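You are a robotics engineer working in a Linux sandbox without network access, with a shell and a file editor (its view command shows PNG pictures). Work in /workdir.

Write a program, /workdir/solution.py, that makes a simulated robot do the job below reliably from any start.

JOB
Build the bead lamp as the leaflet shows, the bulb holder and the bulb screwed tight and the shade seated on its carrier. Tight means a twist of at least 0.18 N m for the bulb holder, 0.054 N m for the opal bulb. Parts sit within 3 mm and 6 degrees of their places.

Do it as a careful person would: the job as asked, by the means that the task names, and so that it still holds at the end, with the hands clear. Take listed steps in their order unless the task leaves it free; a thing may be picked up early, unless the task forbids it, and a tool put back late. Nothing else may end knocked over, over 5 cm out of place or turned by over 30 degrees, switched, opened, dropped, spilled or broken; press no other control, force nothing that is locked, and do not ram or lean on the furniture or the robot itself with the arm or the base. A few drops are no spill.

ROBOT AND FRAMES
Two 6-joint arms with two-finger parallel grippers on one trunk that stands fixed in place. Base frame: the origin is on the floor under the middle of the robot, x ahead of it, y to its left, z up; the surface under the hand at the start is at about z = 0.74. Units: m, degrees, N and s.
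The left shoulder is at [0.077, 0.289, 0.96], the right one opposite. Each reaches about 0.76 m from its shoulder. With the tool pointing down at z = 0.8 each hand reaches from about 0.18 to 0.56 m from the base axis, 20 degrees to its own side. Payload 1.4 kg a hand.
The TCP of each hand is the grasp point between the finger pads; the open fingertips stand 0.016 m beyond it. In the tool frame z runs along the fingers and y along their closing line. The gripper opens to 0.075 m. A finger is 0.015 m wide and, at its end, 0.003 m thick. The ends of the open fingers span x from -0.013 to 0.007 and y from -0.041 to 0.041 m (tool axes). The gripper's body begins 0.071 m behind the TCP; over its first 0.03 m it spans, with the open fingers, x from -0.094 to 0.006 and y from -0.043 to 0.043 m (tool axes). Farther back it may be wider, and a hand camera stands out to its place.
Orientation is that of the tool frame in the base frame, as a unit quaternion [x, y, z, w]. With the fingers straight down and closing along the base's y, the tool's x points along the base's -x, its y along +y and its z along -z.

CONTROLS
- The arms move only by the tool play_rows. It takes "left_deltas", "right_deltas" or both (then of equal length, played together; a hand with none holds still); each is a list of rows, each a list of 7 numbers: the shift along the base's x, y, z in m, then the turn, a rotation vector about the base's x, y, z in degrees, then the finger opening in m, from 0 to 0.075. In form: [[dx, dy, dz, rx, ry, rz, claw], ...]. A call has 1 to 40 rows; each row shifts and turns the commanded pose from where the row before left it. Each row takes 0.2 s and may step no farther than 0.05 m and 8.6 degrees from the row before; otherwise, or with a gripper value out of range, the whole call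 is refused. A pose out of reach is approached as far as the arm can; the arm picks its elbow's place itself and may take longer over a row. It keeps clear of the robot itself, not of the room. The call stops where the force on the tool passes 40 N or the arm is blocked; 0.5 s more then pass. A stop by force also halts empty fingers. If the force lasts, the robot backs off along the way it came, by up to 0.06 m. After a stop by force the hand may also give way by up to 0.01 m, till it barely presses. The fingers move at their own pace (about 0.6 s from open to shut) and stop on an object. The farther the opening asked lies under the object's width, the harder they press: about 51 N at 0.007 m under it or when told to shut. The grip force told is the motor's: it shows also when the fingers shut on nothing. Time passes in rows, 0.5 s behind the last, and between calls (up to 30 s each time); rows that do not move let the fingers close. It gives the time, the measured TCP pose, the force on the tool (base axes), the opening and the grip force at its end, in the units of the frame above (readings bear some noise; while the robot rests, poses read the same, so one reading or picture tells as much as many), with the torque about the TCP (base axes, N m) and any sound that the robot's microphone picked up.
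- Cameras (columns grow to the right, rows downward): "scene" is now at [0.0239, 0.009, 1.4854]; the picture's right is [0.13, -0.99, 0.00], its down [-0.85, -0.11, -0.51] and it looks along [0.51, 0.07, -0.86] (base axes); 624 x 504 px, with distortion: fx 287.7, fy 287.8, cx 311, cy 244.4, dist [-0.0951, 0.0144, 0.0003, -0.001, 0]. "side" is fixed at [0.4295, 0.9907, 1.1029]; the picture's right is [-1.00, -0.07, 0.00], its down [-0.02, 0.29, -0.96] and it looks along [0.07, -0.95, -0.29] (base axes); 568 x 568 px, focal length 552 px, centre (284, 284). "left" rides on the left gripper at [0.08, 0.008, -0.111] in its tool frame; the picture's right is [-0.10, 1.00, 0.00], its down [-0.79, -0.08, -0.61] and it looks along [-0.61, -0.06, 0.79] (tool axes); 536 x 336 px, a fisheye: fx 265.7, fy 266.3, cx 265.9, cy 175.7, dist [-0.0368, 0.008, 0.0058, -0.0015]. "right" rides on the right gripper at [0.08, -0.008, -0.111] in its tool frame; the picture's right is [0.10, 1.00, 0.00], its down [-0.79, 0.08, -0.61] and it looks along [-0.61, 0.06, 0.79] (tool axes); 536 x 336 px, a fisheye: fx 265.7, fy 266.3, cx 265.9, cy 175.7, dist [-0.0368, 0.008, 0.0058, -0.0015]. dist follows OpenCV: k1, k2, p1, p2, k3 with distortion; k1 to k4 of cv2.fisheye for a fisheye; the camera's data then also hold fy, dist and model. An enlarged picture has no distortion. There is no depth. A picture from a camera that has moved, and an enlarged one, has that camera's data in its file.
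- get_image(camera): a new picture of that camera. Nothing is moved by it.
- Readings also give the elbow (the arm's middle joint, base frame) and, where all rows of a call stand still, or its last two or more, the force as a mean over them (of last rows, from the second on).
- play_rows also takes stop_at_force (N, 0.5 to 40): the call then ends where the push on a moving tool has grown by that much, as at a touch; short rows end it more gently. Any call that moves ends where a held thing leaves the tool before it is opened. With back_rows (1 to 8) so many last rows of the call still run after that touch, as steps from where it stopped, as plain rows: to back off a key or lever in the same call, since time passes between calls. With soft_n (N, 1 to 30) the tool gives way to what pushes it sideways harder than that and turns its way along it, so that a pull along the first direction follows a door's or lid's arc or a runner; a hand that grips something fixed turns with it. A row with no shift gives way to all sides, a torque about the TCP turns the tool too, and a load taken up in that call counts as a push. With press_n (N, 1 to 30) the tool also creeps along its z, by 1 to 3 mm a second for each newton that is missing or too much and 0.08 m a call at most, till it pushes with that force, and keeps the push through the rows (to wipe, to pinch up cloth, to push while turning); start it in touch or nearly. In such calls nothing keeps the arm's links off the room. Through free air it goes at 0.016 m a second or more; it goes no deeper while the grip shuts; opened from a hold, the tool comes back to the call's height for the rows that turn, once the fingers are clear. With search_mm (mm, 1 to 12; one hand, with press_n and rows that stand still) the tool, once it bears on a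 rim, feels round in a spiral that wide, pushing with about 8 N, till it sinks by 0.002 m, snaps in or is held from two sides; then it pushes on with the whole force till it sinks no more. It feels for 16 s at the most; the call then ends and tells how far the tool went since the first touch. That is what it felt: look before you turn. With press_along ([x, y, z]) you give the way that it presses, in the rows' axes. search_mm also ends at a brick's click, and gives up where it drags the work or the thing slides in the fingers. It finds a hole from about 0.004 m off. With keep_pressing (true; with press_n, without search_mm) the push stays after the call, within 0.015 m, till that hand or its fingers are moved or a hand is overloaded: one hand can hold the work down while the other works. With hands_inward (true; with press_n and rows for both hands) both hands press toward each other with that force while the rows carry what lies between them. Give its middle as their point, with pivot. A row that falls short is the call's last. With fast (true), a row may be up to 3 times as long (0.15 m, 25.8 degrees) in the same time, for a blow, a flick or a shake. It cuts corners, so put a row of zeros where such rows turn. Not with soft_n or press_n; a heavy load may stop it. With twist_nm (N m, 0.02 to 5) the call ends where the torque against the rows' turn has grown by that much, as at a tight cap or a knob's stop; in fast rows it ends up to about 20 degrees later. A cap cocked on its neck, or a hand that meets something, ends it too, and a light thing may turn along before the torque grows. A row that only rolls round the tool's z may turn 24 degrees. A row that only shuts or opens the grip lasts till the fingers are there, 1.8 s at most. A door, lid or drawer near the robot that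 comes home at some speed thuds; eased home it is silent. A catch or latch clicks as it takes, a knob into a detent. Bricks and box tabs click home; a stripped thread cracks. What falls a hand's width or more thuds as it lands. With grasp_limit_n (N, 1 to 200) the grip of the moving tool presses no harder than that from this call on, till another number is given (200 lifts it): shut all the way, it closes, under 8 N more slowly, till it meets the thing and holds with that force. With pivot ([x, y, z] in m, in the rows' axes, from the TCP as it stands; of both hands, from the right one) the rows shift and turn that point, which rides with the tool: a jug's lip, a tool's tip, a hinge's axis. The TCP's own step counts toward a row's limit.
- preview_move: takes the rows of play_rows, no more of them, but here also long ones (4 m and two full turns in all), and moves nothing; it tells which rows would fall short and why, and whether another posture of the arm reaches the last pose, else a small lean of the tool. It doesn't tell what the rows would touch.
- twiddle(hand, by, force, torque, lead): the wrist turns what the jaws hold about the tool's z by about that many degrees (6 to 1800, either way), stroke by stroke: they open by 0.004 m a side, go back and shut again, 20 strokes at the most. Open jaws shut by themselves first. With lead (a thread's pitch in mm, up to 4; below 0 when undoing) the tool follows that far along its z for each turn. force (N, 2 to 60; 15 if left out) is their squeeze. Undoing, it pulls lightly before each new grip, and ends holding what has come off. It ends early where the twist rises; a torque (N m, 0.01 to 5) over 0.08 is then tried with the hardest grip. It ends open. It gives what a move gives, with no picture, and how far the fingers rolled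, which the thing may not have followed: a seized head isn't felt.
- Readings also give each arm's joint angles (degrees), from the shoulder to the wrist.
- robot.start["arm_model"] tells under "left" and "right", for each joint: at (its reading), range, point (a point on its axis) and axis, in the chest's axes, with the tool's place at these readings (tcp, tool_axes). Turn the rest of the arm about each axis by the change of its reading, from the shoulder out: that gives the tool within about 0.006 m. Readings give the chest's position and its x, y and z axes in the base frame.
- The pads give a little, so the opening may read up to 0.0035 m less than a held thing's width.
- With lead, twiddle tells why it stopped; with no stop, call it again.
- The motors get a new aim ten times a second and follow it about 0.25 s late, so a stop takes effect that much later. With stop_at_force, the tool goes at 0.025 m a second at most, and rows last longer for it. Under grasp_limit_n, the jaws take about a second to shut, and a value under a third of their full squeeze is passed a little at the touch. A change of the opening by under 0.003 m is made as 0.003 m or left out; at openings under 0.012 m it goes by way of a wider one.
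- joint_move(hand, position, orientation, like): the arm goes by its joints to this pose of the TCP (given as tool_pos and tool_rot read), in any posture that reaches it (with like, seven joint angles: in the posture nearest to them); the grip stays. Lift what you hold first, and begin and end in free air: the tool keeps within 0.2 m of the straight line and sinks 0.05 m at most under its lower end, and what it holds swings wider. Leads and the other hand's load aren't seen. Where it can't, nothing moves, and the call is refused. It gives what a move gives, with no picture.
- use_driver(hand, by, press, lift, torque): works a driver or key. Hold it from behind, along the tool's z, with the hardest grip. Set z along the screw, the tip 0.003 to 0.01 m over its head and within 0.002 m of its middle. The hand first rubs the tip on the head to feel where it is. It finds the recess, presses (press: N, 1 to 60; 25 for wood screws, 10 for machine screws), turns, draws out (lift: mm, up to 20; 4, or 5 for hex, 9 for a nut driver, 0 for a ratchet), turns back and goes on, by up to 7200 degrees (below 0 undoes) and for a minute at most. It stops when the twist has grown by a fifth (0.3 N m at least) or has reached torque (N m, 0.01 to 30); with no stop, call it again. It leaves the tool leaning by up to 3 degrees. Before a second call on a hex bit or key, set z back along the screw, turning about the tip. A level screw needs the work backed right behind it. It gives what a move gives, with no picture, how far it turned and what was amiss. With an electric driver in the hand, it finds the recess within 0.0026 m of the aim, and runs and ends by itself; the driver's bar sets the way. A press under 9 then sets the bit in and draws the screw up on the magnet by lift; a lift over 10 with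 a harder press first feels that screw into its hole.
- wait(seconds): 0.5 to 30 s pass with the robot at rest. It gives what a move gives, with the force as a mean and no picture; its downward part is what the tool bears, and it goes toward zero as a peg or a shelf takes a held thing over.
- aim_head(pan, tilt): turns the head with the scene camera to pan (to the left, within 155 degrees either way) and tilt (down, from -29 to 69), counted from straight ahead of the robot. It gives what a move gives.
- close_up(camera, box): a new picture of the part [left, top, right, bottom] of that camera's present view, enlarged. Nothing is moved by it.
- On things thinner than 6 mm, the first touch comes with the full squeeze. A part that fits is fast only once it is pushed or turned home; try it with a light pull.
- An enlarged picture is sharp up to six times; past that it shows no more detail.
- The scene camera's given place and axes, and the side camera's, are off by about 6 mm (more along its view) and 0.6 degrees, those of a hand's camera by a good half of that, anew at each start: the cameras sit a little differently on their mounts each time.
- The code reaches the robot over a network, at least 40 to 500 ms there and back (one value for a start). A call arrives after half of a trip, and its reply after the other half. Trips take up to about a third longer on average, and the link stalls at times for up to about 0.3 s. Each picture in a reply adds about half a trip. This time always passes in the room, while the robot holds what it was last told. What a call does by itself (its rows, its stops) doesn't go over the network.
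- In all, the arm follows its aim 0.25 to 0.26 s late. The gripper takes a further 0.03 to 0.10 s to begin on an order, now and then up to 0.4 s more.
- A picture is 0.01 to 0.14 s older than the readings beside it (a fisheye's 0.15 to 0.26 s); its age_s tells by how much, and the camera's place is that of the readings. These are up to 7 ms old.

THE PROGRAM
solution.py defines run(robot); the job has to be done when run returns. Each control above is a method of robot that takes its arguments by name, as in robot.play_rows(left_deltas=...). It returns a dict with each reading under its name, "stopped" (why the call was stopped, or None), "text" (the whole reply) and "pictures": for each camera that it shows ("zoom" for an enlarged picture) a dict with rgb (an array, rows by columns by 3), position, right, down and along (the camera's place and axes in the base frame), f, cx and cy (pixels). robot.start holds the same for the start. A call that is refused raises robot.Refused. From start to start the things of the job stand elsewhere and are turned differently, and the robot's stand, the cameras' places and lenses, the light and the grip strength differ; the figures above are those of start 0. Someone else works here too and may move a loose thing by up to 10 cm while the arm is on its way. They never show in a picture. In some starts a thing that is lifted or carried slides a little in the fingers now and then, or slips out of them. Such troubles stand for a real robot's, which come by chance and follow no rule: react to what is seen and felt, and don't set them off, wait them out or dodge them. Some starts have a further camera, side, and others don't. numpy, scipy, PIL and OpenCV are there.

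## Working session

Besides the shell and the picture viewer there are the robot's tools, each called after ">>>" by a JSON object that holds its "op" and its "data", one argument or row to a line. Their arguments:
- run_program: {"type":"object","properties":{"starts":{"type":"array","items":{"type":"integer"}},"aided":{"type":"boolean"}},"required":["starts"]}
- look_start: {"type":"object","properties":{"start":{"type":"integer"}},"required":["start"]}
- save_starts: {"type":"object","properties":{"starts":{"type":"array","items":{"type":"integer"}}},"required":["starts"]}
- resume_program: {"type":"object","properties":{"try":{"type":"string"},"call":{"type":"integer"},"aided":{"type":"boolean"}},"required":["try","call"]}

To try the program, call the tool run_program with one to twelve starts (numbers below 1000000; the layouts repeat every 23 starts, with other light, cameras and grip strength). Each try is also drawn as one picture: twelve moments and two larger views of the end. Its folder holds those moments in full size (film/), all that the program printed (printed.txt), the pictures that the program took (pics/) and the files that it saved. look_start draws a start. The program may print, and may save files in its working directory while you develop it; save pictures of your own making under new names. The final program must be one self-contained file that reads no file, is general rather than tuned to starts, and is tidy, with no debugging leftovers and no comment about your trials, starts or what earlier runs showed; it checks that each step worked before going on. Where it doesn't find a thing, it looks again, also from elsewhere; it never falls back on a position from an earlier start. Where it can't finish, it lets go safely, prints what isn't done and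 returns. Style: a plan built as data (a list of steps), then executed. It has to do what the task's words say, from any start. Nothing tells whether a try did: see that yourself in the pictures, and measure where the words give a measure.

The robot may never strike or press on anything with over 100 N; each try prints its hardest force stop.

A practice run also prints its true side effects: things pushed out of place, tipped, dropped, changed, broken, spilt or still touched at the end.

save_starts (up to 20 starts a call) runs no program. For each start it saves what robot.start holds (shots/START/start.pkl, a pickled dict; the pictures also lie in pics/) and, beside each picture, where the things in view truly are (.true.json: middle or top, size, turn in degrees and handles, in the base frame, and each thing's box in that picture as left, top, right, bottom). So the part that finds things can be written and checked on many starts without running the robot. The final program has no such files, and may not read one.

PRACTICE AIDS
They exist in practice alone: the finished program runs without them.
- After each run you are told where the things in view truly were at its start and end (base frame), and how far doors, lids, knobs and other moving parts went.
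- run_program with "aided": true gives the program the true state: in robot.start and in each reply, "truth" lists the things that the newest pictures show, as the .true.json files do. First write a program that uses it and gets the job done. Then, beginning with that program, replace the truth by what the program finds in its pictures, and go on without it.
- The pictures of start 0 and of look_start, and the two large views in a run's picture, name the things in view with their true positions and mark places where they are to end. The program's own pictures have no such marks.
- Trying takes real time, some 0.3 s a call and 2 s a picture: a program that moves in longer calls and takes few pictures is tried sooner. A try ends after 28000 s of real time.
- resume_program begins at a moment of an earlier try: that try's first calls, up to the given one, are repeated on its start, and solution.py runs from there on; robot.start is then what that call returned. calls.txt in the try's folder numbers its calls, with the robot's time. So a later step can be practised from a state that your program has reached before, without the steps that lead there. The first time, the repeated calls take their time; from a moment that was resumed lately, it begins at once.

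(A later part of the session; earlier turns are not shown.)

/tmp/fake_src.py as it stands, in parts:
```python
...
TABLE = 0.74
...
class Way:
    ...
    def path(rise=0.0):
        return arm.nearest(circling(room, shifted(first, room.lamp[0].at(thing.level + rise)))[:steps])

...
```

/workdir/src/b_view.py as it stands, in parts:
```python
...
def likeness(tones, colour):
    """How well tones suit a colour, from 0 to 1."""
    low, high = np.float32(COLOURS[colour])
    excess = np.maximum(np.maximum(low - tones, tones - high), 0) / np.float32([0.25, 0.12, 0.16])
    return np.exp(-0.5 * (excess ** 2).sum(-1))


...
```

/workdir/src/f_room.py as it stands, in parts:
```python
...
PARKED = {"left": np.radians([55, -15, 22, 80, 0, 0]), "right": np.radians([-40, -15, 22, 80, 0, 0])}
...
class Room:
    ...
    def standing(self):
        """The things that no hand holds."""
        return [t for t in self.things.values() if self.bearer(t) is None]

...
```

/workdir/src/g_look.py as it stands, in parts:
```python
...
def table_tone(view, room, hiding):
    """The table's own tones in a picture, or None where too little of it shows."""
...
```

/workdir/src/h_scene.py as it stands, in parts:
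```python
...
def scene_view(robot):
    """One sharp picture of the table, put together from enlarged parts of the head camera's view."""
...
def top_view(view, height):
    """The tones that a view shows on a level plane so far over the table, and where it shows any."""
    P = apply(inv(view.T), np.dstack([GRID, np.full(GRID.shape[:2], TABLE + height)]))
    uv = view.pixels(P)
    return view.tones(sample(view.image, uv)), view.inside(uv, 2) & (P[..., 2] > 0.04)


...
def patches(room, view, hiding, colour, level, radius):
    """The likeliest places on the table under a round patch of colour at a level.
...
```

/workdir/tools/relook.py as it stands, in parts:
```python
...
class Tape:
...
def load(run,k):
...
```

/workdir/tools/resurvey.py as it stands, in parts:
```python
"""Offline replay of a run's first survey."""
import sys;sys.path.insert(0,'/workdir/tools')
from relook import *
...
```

View /workdir/view/a.png

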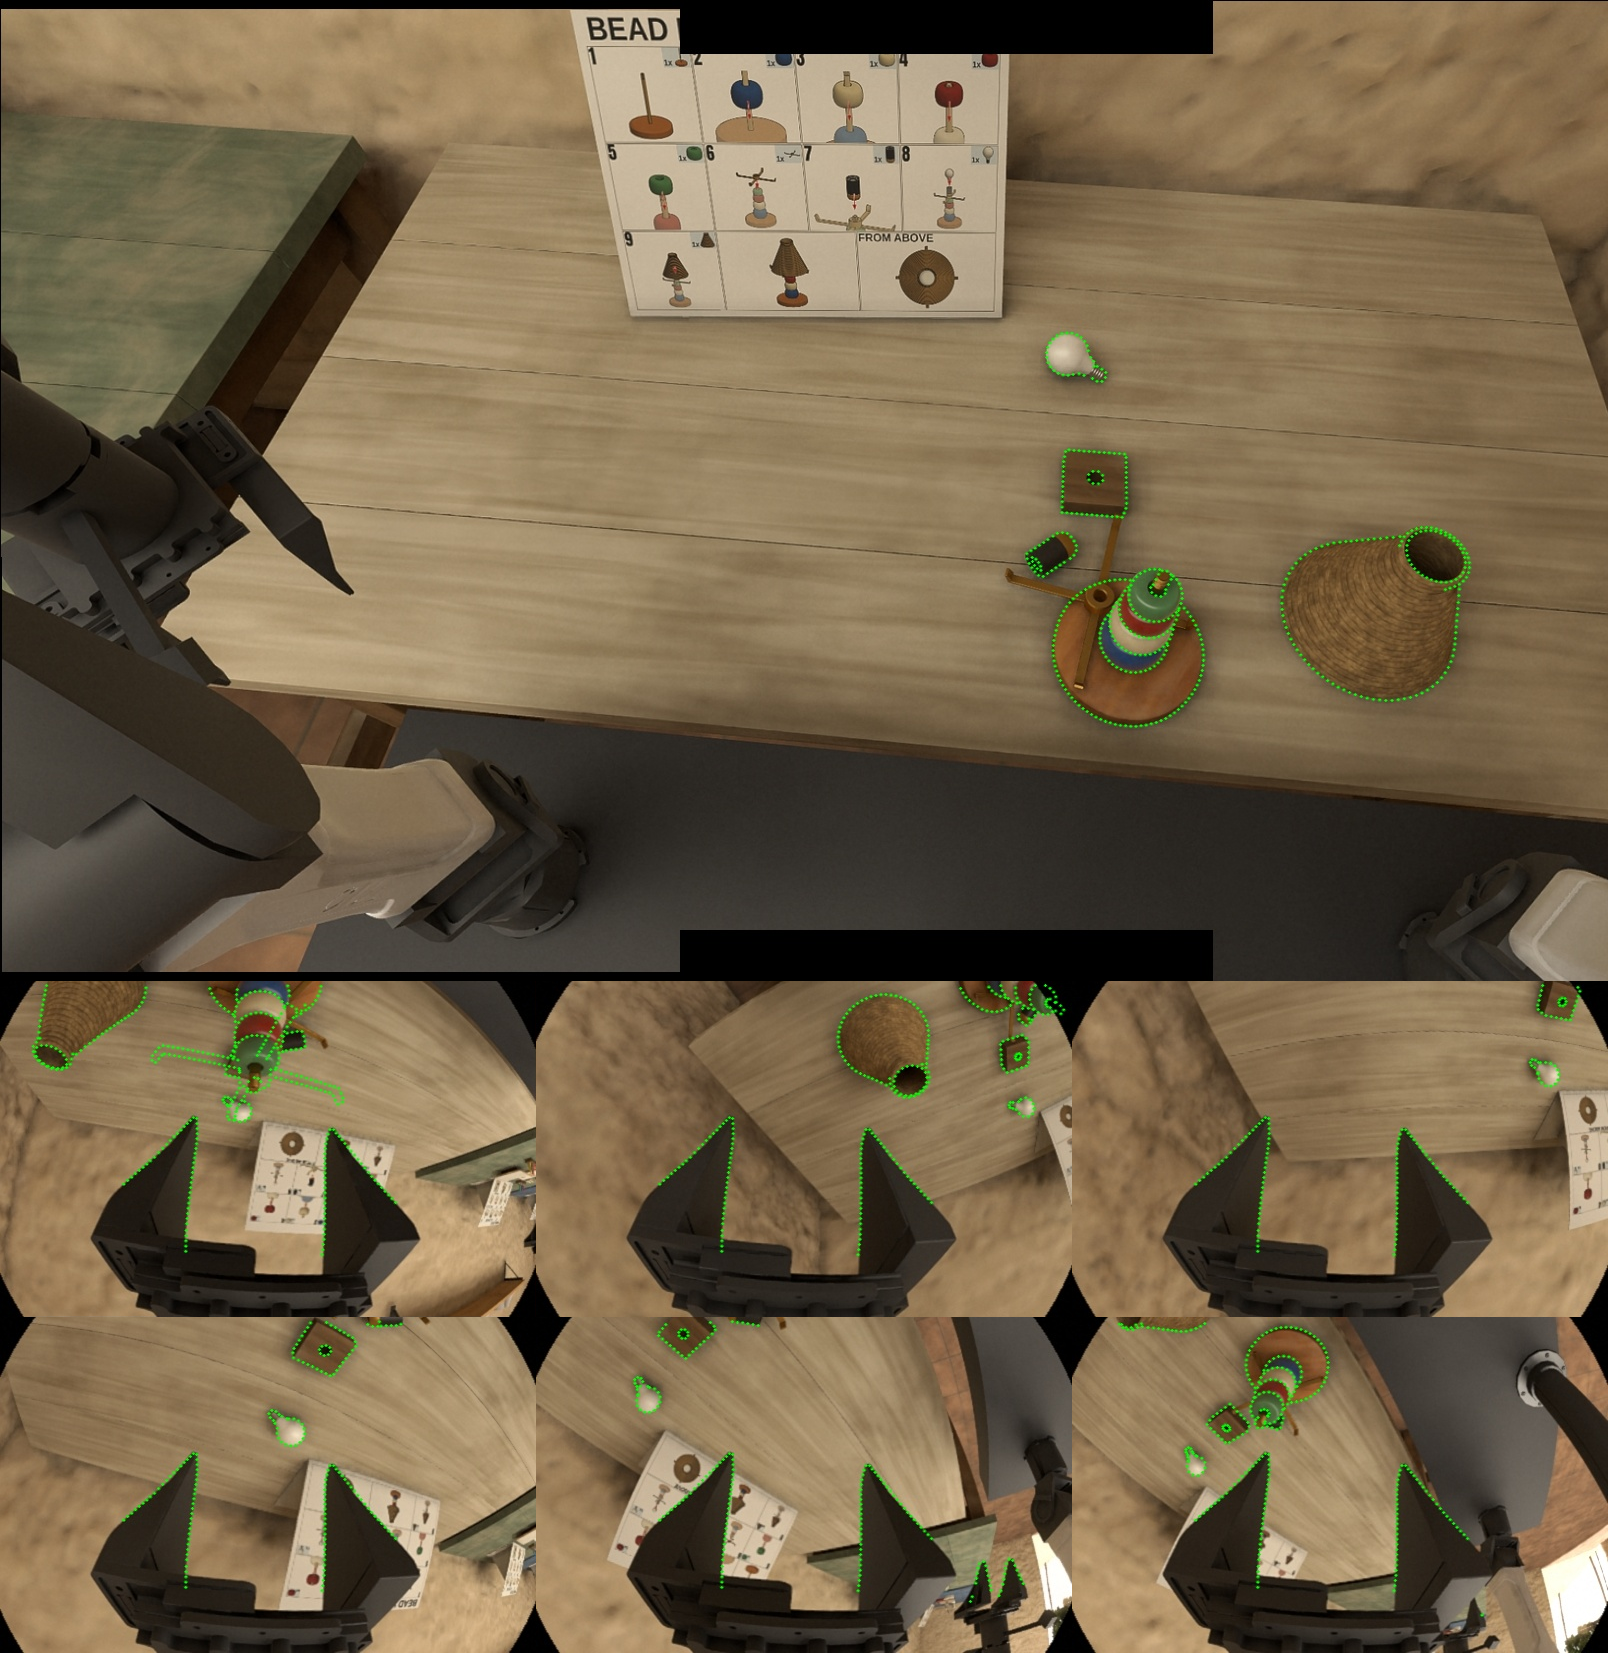

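```bash
cd /workdir; cat src/d_fit.py; sed -n 60,103p src/b_view.py; cat src/a_geom.py | head -89
```

```text
from c_shapes import *


def outline(view, thing, others=(), spacing=5.0, most=90):
    """Visible edge points of a thing: world points, pixels, outward normals, colour names."""
    M = inv(view.T) @ thing.T
    eye = inv(M)[:3, 3]
    found = []
    for piece in thing.pieces:
        if piece.colour is None or piece.facing is not None and piece.facing @ unit(eye - piece.middle) < 0.2:
            continue
        Pc = apply(M, piece.points)
        if Pc[:, 2].min() < 0.012:
            continue
        ring = cv2.convexHull((1000 * Pc[:, :2] / Pc[:, 2:]).astype(np.float32), returnPoints=False)[:, 0]
        ring = np.r_[ring, ring[0]]
        uv = view.pixels(Pc[ring])
        length = np.r_[0, np.cumsum(np.linalg.norm(np.diff(uv, axis=0), axis=1) + 1e-9)]
        count = int(np.clip(length[-1] / spacing, 8, most))
        s = (np.arange(count) + 0.37) * length[-1] / count
        P, before, after = (np.stack([np.interp(s + d, length, piece.points[ring, k], period=length[-1])
                                      for k in range(3)], 1) for d in (0, -1.5, 1.5))
        tangent = view.pixels(apply(M, after)) - view.pixels(apply(M, before))
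        normal = tangent[:, ::-1] * [1, -1] / (np.linalg.norm(tangent, axis=1, keepdims=True) + 1e-9)
        keep = view.inside(view.pixels(apply(M, P)), 4)
        for other in thing.pieces:
            if other is not piece and other.facing is None:
                mark = piece.facing is not None
                keep &= ~other.hides(eye, P + 0.002 * piece.facing if mark else P, -0.0001 if mark else 0.0004)
        found.append((P[keep], normal[keep], np.full(keep.sum(), piece.colour, object)))
    if not found:
        return np.zeros((0, 3)), np.zeros((0, 2)), np.zeros((0, 2)), np.zeros(0, object)
    P, normal, colour = (np.concatenate(part) for part in zip(*found))
    P = apply(thing.T, P)
    keep = np.ones(len(P), bool)
    rays = P - view.T[:3, 3]
    rays /= np.linalg.norm(rays, axis=1, keepdims=True)
    for other in others:
        if other is thing:
            continue
        back = inv(other.T)
        for piece in other.pieces:
            if piece.facing is None:
                towards = apply(other.T, piece.middle) - view.T[:3, 3]
                near = keep & (towards @ towards - (rays @ towards) ** 2 < (piece.radius + 0.004) ** 2)
                if near.any():
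                    margin = 0.0015 if piece.colour in ("robot", None) else 0.0005
                    keep[near] = ~piece.hides(apply(back, view.T[:3, 3]), apply(back, P[near]), margin)
    return P[keep], view.project(P[keep]), normal[keep], colour[keep]


def sample(image, uv):
    uv = uv.astype(np.float32)
    flat = uv.reshape(len(uv), -1, 2)
    out = cv2.remap(image, flat[..., 0], flat[..., 1], cv2.INTER_LINEAR, borderMode=cv2.BORDER_REPLICATE)
    return out.reshape(uv.shape[:-1] + image.shape[2:])


def snap(view, uv, normal, colour, reach, gain, gloss=0.0):
    """For each edge point: the offset (px) of the likeliest edge along its normal, and its quality.

    gain is the picture's scale (px per m) there. The thing's own colour
    is looked for just inside the edge; with gloss it may mirror others."""
    inset = max(3, int(0.0017 * gain))
    half = int(reach) + inset + 4
    s = np.arange(-half, half + 1.0)
    tangent = normal[:, ::-1] * [1, -1]
    line = uv[:, None] + s[None, :, None] * normal[:, None]
    colours = np.mean([sample(view.image, line + k * tangent[:, None]) for k in (-2, -1, 0, 1, 2)], 0)
    slope = ndimage.gaussian_filter1d(colours, 1.0, axis=1, order=1)
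    slope = slope / colours.mean(1, keepdims=True) @ TONES
    edge = np.where((colour == "hole")[:, None], slope[..., 0].clip(0), np.linalg.norm(slope, axis=2))
    within = view.tones(np.roll(ndimage.uniform_filter1d(colours, 3, axis=1), inset, axis=1))
    quality = edge / (edge + EDGE)
    for name in set(colour):
        quality[colour == name] *= likeness(within[colour == name], name).clip(gloss * (name != "hole"))
    peak = (edge >= np.roll(edge, 1, 1)) & (edge > np.roll(edge, -1, 1)) & (np.abs(s) <= reach + 0.5)
    best = np.argmax(peak * quality * np.exp(-0.5 * (s / reach) ** 2), 1).clip(1, 2 * half - 1)
    rows = np.arange(len(uv))
    a, b, c = (edge[rows, best + k] for k in (-1, 0, 1))
    offset = s[best] + np.clip(0.5 * (a - c) / np.minimum(a - 2 * b + c, -1e-9), -0.5, 0.5)
    return offset, (peak * quality)[rows, best]


def slide(view, uv, normal, colour, reach):
    """The shift (px) of a whole outline that fits the picture best, and its score."""
    k = 1.5 ** max(0, math.ceil(math.log(reach / 20, 1.5)))
    n = int(reach / k) + 1
    size = (2 * n + 1, 2 * n + 1)
    total = np.zeros(size)
    step = max(1, len(uv) // 120)
    for p, d, name in zip(((uv + 0.5) / k - 0.5)[::step], normal[::step], colour[::step]):
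        ex, ey = (cv2.getRectSubPix(view.map(k, kind), size, tuple(p)) for kind in "xy")
        across, along = (np.linalg.norm(ex * a + ey * b, axis=2) for a, b in (d, (-d[1], d[0])))
        edge = np.maximum(across - along, 0)
        total += edge / (edge + EDGE) * cv2.getRectSubPix(view.map(k, name), size, tuple(p - 2 * d))
    total /= len(uv[::step])
    gy, gx = np.mgrid[-n:n + 1, -n:n + 1]
    i = np.argmax(total * (1 - 0.15 * (gx * gx + gy * gy) / n ** 2))
    return np.array([gx.flat[i], gy.flat[i]]) * k, total.flat[i]


class Free:
    """Views and things that may shift and turn together about a point, with this covariance."""

    def __init__(self, members, point, cov):
        self.members, self.point, self.cov = members, np.array(point, float), cov
        self.basis = np.linalg.cholesky(cov + 1e-14 * np.eye(6))
        self.x = np.zeros(6)

    def move(self, dx):
        self.x += dx
        step = self.basis @ dx
        for member in self.members:
            member.T = shifted(turned(member.T, rot(step[3:]), self.point), step[:3])
        self.point = self.point + step[:3]


def spread(shift, turn, axes=np.eye(3)):
    """The covariance of a pose that is unsure by so many m and degrees along the axes."""
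    basis = np.kron(np.eye(2), axes) * np.r_[np.broadcast_to(shift, 3), np.radians(np.broadcast_to(turn, 3))]
    return basis @ basis.T


def edge_rows(view, thing, frees, P, normal):
    """How the edge points move along their normals (px) with each freedom."""
    uv = view.project(P)
    g = np.stack([((view.project(P + 1e-5 * e) - uv) * normal).sum(1) for e in np.eye(3)], 1) / 1e-5
    rows = []
    for free in frees:
        sign = any(m is thing for m in free.members) - any(m is view for m in free.members)
        rows.append(sign * np.c_[g, np.cross(P - free.point, g)] @ free.basis)
    return np.hstack(rows), np.linalg.norm(g, axis=1)


def fit(pairs, frees, others=(), search=0.0, reaches=(0.004, 0.002, 0.001, 0.0006)):
    """Move the freedoms till each (view, thing) pair's outline lies on the picture's edges.

    With search (m), each outline is first slid to its best place that near. Gives for
    each pair the share of its outline that was met, and the number of its points."""
    for reach in ([search] if search else []) + list(reaches):
        sliding = search and reach == search
        J, swell, r, w, scale, spans = [], [], [], [], [], []
        for view, thing in pairs:
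            P, uv, normal, colour = outline(view, thing, others)
            spans.append(len(P) if len(P) >= 8 else 0)
            if not spans[-1]:
                continue
            rows, gain = edge_rows(view, thing, frees, P, normal)
            gain = np.median(gain)
            blur = np.array([min(BLUR.get(name, 0.0) * gain, 2.5) for name in colour])
            if sliding:
                shift, score = slide(view, uv, normal, colour, reach * gain)
                offset, quality = normal @ shift, np.full(len(P), score)
                width = max(2.0, 0.15 * reach * gain)
            else:
                pixels = float(np.clip(reach * gain, 2.5, 40))
                gloss = 0.7 if thing.name in BEADS and view.f / gain < 0.18 else 0.0
                offset, quality = snap(view, uv, normal, colour, pixels, gain, gloss)
                offset += 0.5 * blur * (thing.name in BEADS)
                width = pixels / 3
            noise = np.hypot(math.hypot(0.35, 0.00012 * gain), 0.7 * blur) * max(1.0, math.sqrt(len(P) / 25))
            J.append(rows)
            swell.append(np.c_[colour != "hole", 3 * (colour == "hole")] * math.hypot(0.2, 0.00025 * gain))
            r.append(offset)
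            w.append(np.c_[quality, noise ** -2])
            scale.append(np.hypot(width, blur))
        if not J:
            return [(0.0, 0)] * len(pairs)
        J, r, w, scale = np.hstack([np.vstack(J), block_diag(*swell)]), np.concatenate(r), np.vstack(w), np.concatenate(scale)
        x = np.concatenate([free.x for free in frees] + [np.zeros(2 * len(swell))])
        dx = np.zeros(len(x))
        for widen in (8, 4, 2, 1, 1, 0.7) if sliding else (2, 1, 1, 0.7):
            weight = w[:, 0] ** 2 * w[:, 1] / (1 + ((r - J @ dx) / (scale * widen)) ** 2) ** 2
            H = (J.T * weight) @ J + np.eye(len(x))
            dx = np.linalg.solve(H, (J.T * weight) @ r - x)
        cov = np.linalg.inv(H)
        for i, free in enumerate(frees):
            free.move(dx[6 * i:6 * i + 6])
            free.cov = free.basis @ cov[6 * i:6 * i + 6, 6 * i:6 * i + 6] @ free.basis.T
    met = (w[:, 0] > 0.3) & (np.abs(r - J @ dx) < np.maximum(1.2 * scale, 1.0))
    return [(float(part.mean()) if len(part) else 0.0, len(part)) for part in np.split(met, np.cumsum(spans)[:-1])]


def ranked(views, thing, poses, others, search, inertia=0.0):
    """The poses in the order of how well the thing's outline, slid by up to search (m), fits the views.

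    With inertia, those that are turned least from its present pose are preferred."""
    scores, trial = -inertia * np.linalg.norm(rotvec(poses[:, :3, :3] @ thing.T[:3, :3].T), axis=1), copy.copy(thing)
    others = [other for other in others if other.name != thing.name]
    for view in views:
        gain = view.f / np.linalg.norm(apply(poses[0], thing.middle) - view.T[:3, 3])
        view = view.cut(apply(poses, thing.dots).reshape(-1, 3), 1.5 * search * gain + 12)
        for i, trial.T in enumerate(poses):
            P, uv, normal, colour = outline(view, trial, others, max(4.0, 0.003 * gain))
            if len(P) >= 10:
                scores[i] += (slide(view, uv, normal, colour, max(2.0, search * gain))[1] - 0.25) * len(P)
    return poses[np.argsort(-scores)]
        """Pixels of points given in the camera's axes."""
        xy = Pc[..., :2] / np.maximum(Pc[..., 2:], 1e-3)
        if self.model == "fisheye":
            r = np.maximum(np.linalg.norm(Pc[..., :2], axis=-1, keepdims=True), 1e-9)
            t = np.minimum(np.arctan2(r, Pc[..., 2:]), 1.5)
            xy = Pc[..., :2] / r * t * np.polyval(np.r_[self.dist[::-1], 1.0], t * t)
        elif self.model:
            k1, k2, p1, p2, k3 = self.dist
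            x, y = xy[..., 0], xy[..., 1]
            r2 = np.minimum(x * x + y * y, 4.0)
            s = 1 + r2 * (k1 + r2 * (k2 + r2 * k3))
            xy = np.stack([x * s + 2 * p1 * x * y + p2 * (r2 + 2 * x * x),
                           y * s + 2 * p2 * x * y + p1 * (r2 + 2 * y * y)], -1)
        return xy * self.focal + self.centre

    def project(self, P):
        return self.pixels(apply(inv(self.T), P))

    def inside(self, uv, margin=0.0):
        return ((uv[..., 0] >= margin) & (uv[..., 0] <= self.width - 1 - margin)
                & (uv[..., 1] >= margin) & (uv[..., 1] <= self.height - 1 - margin))

    def cut(self, points, margin):
        """The part of this view that shows the points."""
        uv, size = self.project(points), np.array([self.width, self.height])
        low = np.clip(uv.min(0) - margin, 0, size - 16).astype(int)
        high = np.clip(uv.max(0) + margin, low + 16, size).astype(int)
        part = copy.copy(self)
        part.image = self.image[low[1]:high[1], low[0]:high[0]]
        part.centre, (part.width, part.height), part.maps = self.centre - low, high - low, {}
        return part

    def map(self, shrink, kind):
        """The shrunk picture's "tones", their slopes "x" and "y", or their likeness to a colour."""
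        if (shrink, kind) not in self.maps:
            if kind == "tones":
                small = cv2.resize(self.image, None, fx=1 / shrink, fy=1 / shrink, interpolation=cv2.INTER_AREA)
                result = self.tones(cv2.GaussianBlur(small, (0, 0), 0.9))
            elif kind in ("x", "y"):
                result = cv2.Sobel(self.map(shrink, "tones"), -1, int(kind == "x"), int(kind == "y"), scale=0.125)
            else:
                result = likeness(self.map(shrink, "tones"), kind).astype(np.float32)
            self.maps[shrink, kind] = result
        return self.maps[shrink, kind]
import copy
import itertools
import math
from functools import cache, cached_property
import numpy as np
import cv2
from scipy import ndimage
from scipy.linalg import block_diag
from scipy.spatial import ConvexHull
from scipy.spatial.transform import Rotation

X, Y, UP = np.eye(3)
TABLE = 0.74


def unit(v):
    v = np.asarray(v, float)
    return v / np.maximum(np.linalg.norm(v, axis=-1, keepdims=True), 1e-12)


def rot(v):
    """Rotation matrices of rotation vectors (radians)."""
    v = np.asarray(v, float)
    return Rotation.from_rotvec(v.reshape(-1, 3)).as_matrix().reshape(v.shape + (3,))


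def about(axis, angles):
    return rot(np.multiply.outer(angles, axis))


def rotvec(R):
    return Rotation.from_matrix(R.reshape(-1, 3, 3)).as_rotvec().reshape(R.shape[:-1])


def pose(R=np.eye(3), p=np.zeros(3)):
    T = np.zeros(np.broadcast_shapes(np.shape(R)[:-2], np.shape(p)[:-1]) + (4, 4))
    T[..., :3, :3], T[..., :3, 3], T[..., 3, 3] = R, p, 1
    return T


def inv(T):
    R = np.swapaxes(T[..., :3, :3], -1, -2)
    return pose(R, -(R @ T[..., :3, 3:])[..., 0])


def apply(T, points):
    if T.ndim == 2:
        return np.asarray(points) @ T[:3, :3].T + T[:3, 3]
    return np.asarray(points) @ np.swapaxes(T[..., :3, :3], -1, -2) + T[..., None, :3, 3]


def shifted(T, shift):
    return pose(p=shift) @ T


def backed(T, by):
    return T @ pose(p=-by * UP)


def turned(T, R, point):
    """T turned by R about a point."""
    return pose(R, point - R @ point) @ T


def gap(A, B):
    """The shift and the turn that lead from pose A to pose B."""
    return np.r_[B[:3, 3] - A[:3, 3], rotvec(B[:3, :3] @ A[:3, :3].T)]


def line(A, B, count):
    """Poses on the straight way from A to B."""
    way = np.outer(np.linspace(0, 1, count), gap(A, B))
    return pose(rot(way[:, 3:]) @ A[:3, :3], A[:3, 3] + way[:, :3])


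def angle(a, b):
    return math.degrees(math.acos(np.clip(unit(a) @ unit(b), -1, 1)))


def turn_onto(a, b):
    """The least rotation that takes direction a to b."""
    axis = np.cross(a, b)
    if np.linalg.norm(axis) < 1e-9:
        axis = np.cross(a, [0.6, 0.8, 0.0])
    return rot(unit(axis) * math.radians(angle(a, b)))


class Trouble(Exception):
    """A step did not go as planned."""
```

```bash
cd /workdir; cat exp/dev.py exp/res.py; grep -h "TROUBLE.*slipped" runs/0[23]*/log.txt runs/04*/log.txt | awk '{print $4}' | sort | uniq -c; ls -d runs/0[234]* | wc -l
```

```text
import pickle as _pk, time as _time
NAMES={'weighted lamp foot':'foot','blue lamp bead':'blue','cream lamp bead':'cream','red lamp bead':'red','green lamp bead':'green','brass shade carrier':'carrier','coiled rope shade':'shade','bulb holder':'holder','opal bulb':'bulb','drilled bulb block':'block'}
np.set_printoptions(precision=2,suppress=True,linewidth=170)
_LOG=open('log.txt','w',buffering=1)
def log(*a): print(*a,file=_LOG)
MM=np.array([1e3,1e3,1e3,57.3,57.3,57.3])
def draw_view(v,things):
    im=v.rgb[:,:,::-1].copy()
    for t in things:
        for p in outline(v,t,things)[1]: cv2.circle(im,tuple(int(x) for x in (p*16)),14,(0,255,0),-1,cv2.LINE_AA,4)
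    return im
class Spy:
    """logs every call"""
    def __init__(s,robot):
        s._r=robot;s.start=robot.start;s.Refused=robot.Refused;s.n=0;s.truth={};s.last=robot.start;s.note(robot.start)
    def note(s,r):
        for t in r.get('truth') or []:
            if t['name'] in NAMES: s.truth[NAMES[t['name']]]=t
    def __getattr__(s,name):
        f=getattr(s._r,name)
        def g(**k):
            r=f(**k);s.n+=1;s.note(r)
            if 't' in r: s.last=r
            if name not in('get_image','close_up'):
                side='left' if 'left_deltas' in k or k.get('hand')=='left' else 'right'
                opts={a:b for a,b in k.items() if 'deltas' not in a}
                extra=[l for l in r['text'].split('\n') if l and not l.startswith(('t:','left_','right_','chest','head pan','left joints','right joints'))]
                log('  #%d t=%.1f %s %s%d'%(s.n,r.get('t',0),name[:4],side[0],len(k.get(side+'_deltas',[]))),opts or '',r.get(side+'_tool_pos'),'F',r.get(side+'_force'),'M',r.get(side+'_moment'),r.get(side+'_opening'),r.get(side+'_gripper_force'),r['stopped'] or '',' | '.join(extra)[:400])
            return r
        return g
_look,_match=look,match
_count=[0];_last=[None]
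def match(room,eyes,*a,**k):
    r=_match(room,eyes,*a,**k);_last[0]=eyes,r[1];return r
HH=dict(foot=85,blue=19,cream=16.5,red=14.5,green=12,carrier=8,shade=66,holder=21,bulb=35,block=11)
def true_note(room,arm):
    t=arm.held or (room.lamp[-1] if room.lamp else None);tr=room.robot.truth
    if t is None or not room.lamp or np.linalg.norm(off_axis(room,t))>0.03: return ''
    s='| %s off %s lev %.1f tilt %.1f'%(t.name[:3],(1e3*off_axis(room,t)[:2]).round(1).tolist(),1e3*t.level,angle(t.axis,UP))
    if t.name in tr and 'foot' in tr:
        d=1e3*(np.array(tr[t.name]['centre'])-tr['foot']['centre']);e=1e3*(t.at(HH[t.name]/1e3)-room.lamp[0].at(0.085))
        s+=' ERR %s tilt %s yaw %s/%s ft %s'%((e-d).round(1).tolist(),tr[t.name].get('tilt'),tr[t.name].get('yaw'),tr['foot'].get('yaw'),tr['foot'].get('tilt'))
    return s
def look(room,arms,*a,**k):
    T0=[x.T for x in arms];t0=_time.process_time()
    old={n:t.centre for n,t in room.things.items()};g0=arms[0].grip
    st=_pk.loads(_pk.dumps(state(room)));st.update(doubts={n:t.doubt for n,t in room.things.items()},sides=[x.side for x in arms],args=[x.name if isinstance(x,Thing) else x for x in a])
    r=_look(room,arms,*a,**k);_count[0]+=1
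    st['truth']=room.robot.truth;_pk.dump(st,open('look%03d.pkl'%_count[0],'wb'))
    log('look%d'%_count[0],' '.join('%s %s'%(x.side[0],(gap(T,x.T)*MM).round(1).tolist()) for x,T in zip(arms,T0)),' '.join('%s%.0f'%(t.name[:3],100*s) for t,s in r.items()),
        'grip %s'%(gap(g0,arms[0].grip)*MM).round(1).tolist() if arms[0].held is not None else '',
        {n[:3]:(1e3*(t.centre-old[n])).round(1).tolist() for n,t in room.things.items() if np.linalg.norm(t.centre-old[n])>0.0012 and t not in room.lamp[1:] and t is not arms[0].held} or '','%.1fs'%(_time.process_time()-t0),true_note(room,arms[0]))
    eyes,ev=_last[0];ims=[draw_view(v,ev) for e in eyes for v in e.views];h=max(i.shape[0] for i in ims)
    cv2.imwrite('look%03d.jpg'%_count[0],np.hstack([np.pad(i,((0,h-i.shape[0]),(0,0),(0,0))) for i in ims]))
    return r
_survey=survey;_sc=[0]
def survey(room):
    t0=_time.process_time();v=_survey(room);_sc[0]+=1
    log('SURVEY',_sc[0],'front %.3f'%room.front,{n:t.centre.round(3).tolist()+[round(angle(t.axis,UP))] for n,t in room.things.items()},'%.1fs'%(_time.process_time()-t0))
    cv2.imwrite('survey%d.jpg'%_sc[0],draw_view(v,list(room.things.values())))
    return v
def state(room):
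    return dict(n=room.robot.n,things={n:t.T for n,t in room.things.items()},lamp=[t.name for t in room.lamp],tight=[t.name for t in room.lamp if t.tight],front=room.front,head=room.head,fixtures=[(t.pieces[0].points,t.T) for t in room.fixtures[1:]],
      arms=[dict({k:v for k,v in a.__dict__.items() if k not in('robot','model','held')},x=a.model.x,P=a.model.P,held=a.held and a.held.name) for a in room.arms])
def save(room,name):
    d=dict(state(room),start={k:v for k,v in room.robot.start.items() if k!='truth'} if name in('foot',) else None)
    _pk.dump(d,open(name+'.pkl','wb'));log('SAVED',name,room.robot.n)
def restore(robot,run,name):
    robot=Spy(robot);d=_pk.load(open('/workdir/runs/%s/%s.pkl'%(run,name),'rb'));robot.n=d['n']
    robot.start=d.get('start') or _pk.load(open('/workdir/shots/6/start.pkl','rb'));room=Room(robot)
    room.things={n:Thing(n,SHAPES[n],T) for n,T in d['things'].items()};room.lamp=[room.things[n] for n in d['lamp']];room.front=d['front'];room.head=d.get('head')
    for t in room.things.values(): t.doubt,t.tight=0.001,t.name in d.get('tight',[])
    room.fixtures+=[Thing('leaflet',[Piece(p,None)],T) for p,T in d.get('fixtures',[])]
    for a,s in zip(room.arms,d['arms']):
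        a.model.x,a.model.P=s.pop('x'),s.pop('P');h=s.pop('held');a.__dict__.update(s);a.held=room.things[h] if h else None
    return room
def lag(arm): return np.degrees(arm.command-arm.motors-arm.bias)
_follow=Arm.follow
def follow(arm,path,*a,**k):
    q0=arm.q;r=_follow(arm,path,*a,**k)
    log('     miss',(gap(arm.model.forward(np.array(path)[-1]),arm.T)*MM).round(1).tolist(),'dq',np.degrees(arm.q-q0).round(1).tolist(),'lag',np.degrees(arm.command-arm.motors).round(2).tolist(),'lev',(100*levers(arm.q)[1:4]).round().tolist())
    print(int(arm.side=='left'),int(k.get('free',True) and not r),k.get('rest',1),a[0] if a else k.get('pace',1),int(arm.held is not None),*np.degrees(np.r_[arm.q-q0,arm.command-arm.motors]).round(3),*levers(arm.q).round(3),*arm.sense,*np.degrees(arm.q).round(1),file=_LAG)
    return r
_LAG=open('lag.txt','w',buffering=1)
Arm.follow=follow

import traceback as _tb
def report(e):
    tb=_tb.extract_tb(e.__traceback__)
    msg='TROUBLE t=%.0f %s%s @ %s'%(_room[0].robot.last.get('t',0),'' if isinstance(e,Trouble) else type(e).__name__+' ',str(e)[:150],'>'.join(f.name for f in tb[1:] if not f.name.startswith('_')))
    log(msg);print(msg[:110])
    if not isinstance(e,Trouble): log(''.join(_tb.format_exception(e)))
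_room=[None];_perform=perform;_t0=_time.time()
def perform(room,action,name):
    _room[0]=room;save(room,name);t=room.robot.last.get('t',0);r=_perform(room,action,name)
    log('STEP',name,r,'t=%.0f dt=%.0f real=%.0f cpu=%.0f'%(room.robot.last.get('t',0),room.robot.last.get('t',0)-t,_time.time()-_t0,_time.process_time()));return r
def _traced(f):
    def _g(*a,**k):
        log('>>',f.__name__,*[x.name if isinstance(x,Thing) else x.side if isinstance(x,Arm) else '' for x in a]);return f(*a,**k)
    return _g
for _n in 'take put_down nudge rake enter align lower recover search_lamp search_table free_hand call_watcher seen_on_lamp'.split(): globals()[_n]=_traced(globals()[_n])
_stroke=stroke
def stroke(arm,thing,path,twists):
    n=len(twists);r=_stroke(arm,thing,path,twists);log('STROKE',thing.name,len(path),r,twists[n:]);return r
TRIES = 3
def run(robot):
    watchdog(900)
    room=restore(robot,'028_start59','holder')
    execute(room,PLAN[6:])
      4 blue
      3 bulb
      3 carrier
      5 cream
      3 foot
      4 holder
      2 red
      4 shade
118
```

```bash
cd /workdir; cp -r src /tmp/keep/src_041; sed -n 1,58p src/b_view.py; cat > /tmp/pc.py <<'EOF'
import sys;sys.path.insert(0,'/workdir/tools')
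from relook import *
import relook
np.set_printoptions(precision=3)
room,arms,args,tr=load('041_start103',50)
del room.things['carrier'];room.lamp=[t for t in room.lamp if t.name!='carrier']
for a in room.arms: a.motors=a.command=PARKED[a.side]
room.robot=Tape('041_start103',302)
view=scene_view(room.robot);view.table=table_tone(view,room,room.standing());view.T=room.head
hiding=list(room.things.values())+room.fixtures[1:]
print(tr['carrier']['centre'],tr['foot']['centre'],room.things['foot'].centre)
print(patches(room,view,hiding,'brass',TABLE+0.028,0.013))
print(patches(room,view,hiding,'hole',TABLE+0.035,0.0053))
pickle.dump((view,{n:t.T for n,t in room.things.items()}),open('/tmp/v103.pkl','wb'))
tones,_=top_view(view,0.024)
L=likeness(tones,'brass');im=np.hstack([L,likeness(tones,'hole'),(tones[...,0]+1.5)/2])[::-1,::-1]
cv2.imwrite('/workdir/view/a.png',cv2.resize(np.hstack([x[30:230,130:380][::-1,::-1] for x in (L,likeness(tones,'hole'),(tones[...,0]+1.5)/2)]).clip(0,1)*255,None,fx=2,fy=2))
EOF
rm -f view/a.png; python3 /tmp/pc.py
```

```text
from a_geom import *


# Log RGB to tones: brightness, red over green, green over blue.
TONES = np.array([[1 / 3, 2, 0], [1 / 3, -2, 2], [1 / 3, 0, -2]], np.float32)
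UNTONES, WHITE = np.linalg.inv(TONES), np.float32([0, -0.08, -0.2])
EDGE = 0.025
# The range of each colour's tones, counted from the table's, just inside its outline.
COLOURS = {
    "brass": ((-1.1, 0.3, 0.7), (0.1, 0.8, 1.7)),
    "foot": ((-1.1, 0.42, 0.35), (0.0, 0.75, 0.85)),
    "blue": ((-1.0, -1.0, -1.4), (0.0, -0.22, -0.5)),
    "cream": ((-0.4, -0.08, -0.05), (0.6, 0.12, 0.22)),
    "red": ((-1.1, 0.5, -0.15), (-0.1, 1.6, 0.22)),
    "green": ((-1.0, -0.95, 0.05), (0.1, -0.28, 0.45)),
    "rope": ((-1.0, 0.18, 0.28), (-0.1, 0.42, 0.6)),
    "walnut": ((-1.3, 0.2, 0.15), (-0.35, 0.48, 0.45)),
    "black": ((-1.7, -0.08, -0.2), (-0.7, 0.15, 0.12)),
    "opal": ((-0.4, -0.15, -0.32), (0.7, 0.05, 0.03)),
    "glass": ((-1.5, -0.15, -0.32), (0.7, 0.14, 0.16)),
    "steel": ((-1.0, -0.1, -0.15), (-0.33, 0.15, 0.17)),
    "hole": ((-2.5, -1.5, -1.5), (-0.4, 2.0, 1.5)),
    "robot": ((-2.0, -0.3, -0.55), (-0.6, 0.08, 0.0)),
}
# How far (m) gloss or a rough surface can move the edge that shows from the true outline.
BLUR = {"blue": 0.0016, "red": 0.001, "green": 0.0008, "rope": 0.0006}


def likeness(tones, colour):
    """How well tones suit a colour, from 0 to 1."""
    low, high = np.float32(COLOURS[colour])
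    excess = np.maximum(np.maximum(low - tones, tones - high), 0) / np.float32([0.25, 0.12, 0.16])
    return np.exp(-0.5 * (excess ** 2).sum(-1))


class View:
    """A picture together with its camera. T maps camera axes to the world."""

    def __init__(self, picture, name="scene"):
        self.name = name
        self.rgb = np.ascontiguousarray(picture["rgb"], np.uint8)
        self.height, self.width = self.rgb.shape[:2]
        R = np.array([picture["right"], picture["down"], picture["along"]], float).T
        self.T = pose(Rotation.from_matrix(R).as_matrix(), picture["position"])
        self.f = float(picture["f"])
        self.focal = np.array([self.f, picture.get("fy", self.f)], float)
        self.centre = np.array([picture["cx"], picture["cy"]], float) - 0.5
        self.model = picture.get("model") if "dist" in picture else None
        self.dist = np.array(picture.get("dist", []), float)
        self.image = cv2.GaussianBlur(self.rgb.astype(np.float32), (0, 0), 0.6) + 12
        self.table, self.maps = np.zeros(3, np.float32), {}

    def tones(self, colours):
        """Colours of this picture as tones, counted from the table's. What overexposure cuts off is made up to white."""
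        logs = np.log(colours) - (self.table + WHITE) @ UNTONES
        logs += ((colours - 248) / 12).clip(0, 1) * (logs.max(-1, keepdims=True) - logs)
        return logs @ TONES + WHITE

[0.337, -0.085, 0.77] [0.299, -0.113, 0.825] [ 0.295 -0.12   0.825]
[[ 0.334 -0.092  0.   ]
 [ 0.312 -0.168  0.   ]
 [ 0.386 -0.058  0.   ]
 [ 0.266 -0.096  0.   ]
 [ 0.284 -0.084  0.   ]]
[[ 0.664  0.25   0.   ]
 [ 0.276 -0.1    0.   ]
 [ 0.334 -0.09   0.   ]
 [ 0.388 -0.058  0.   ]
 [ 0.658  0.25   0.   ]][ WARN:0@1.276] global loadsave.cpp:1063 imwrite_ Unsupported depth image for selected encoder is fallbacked to CV_8U.
```

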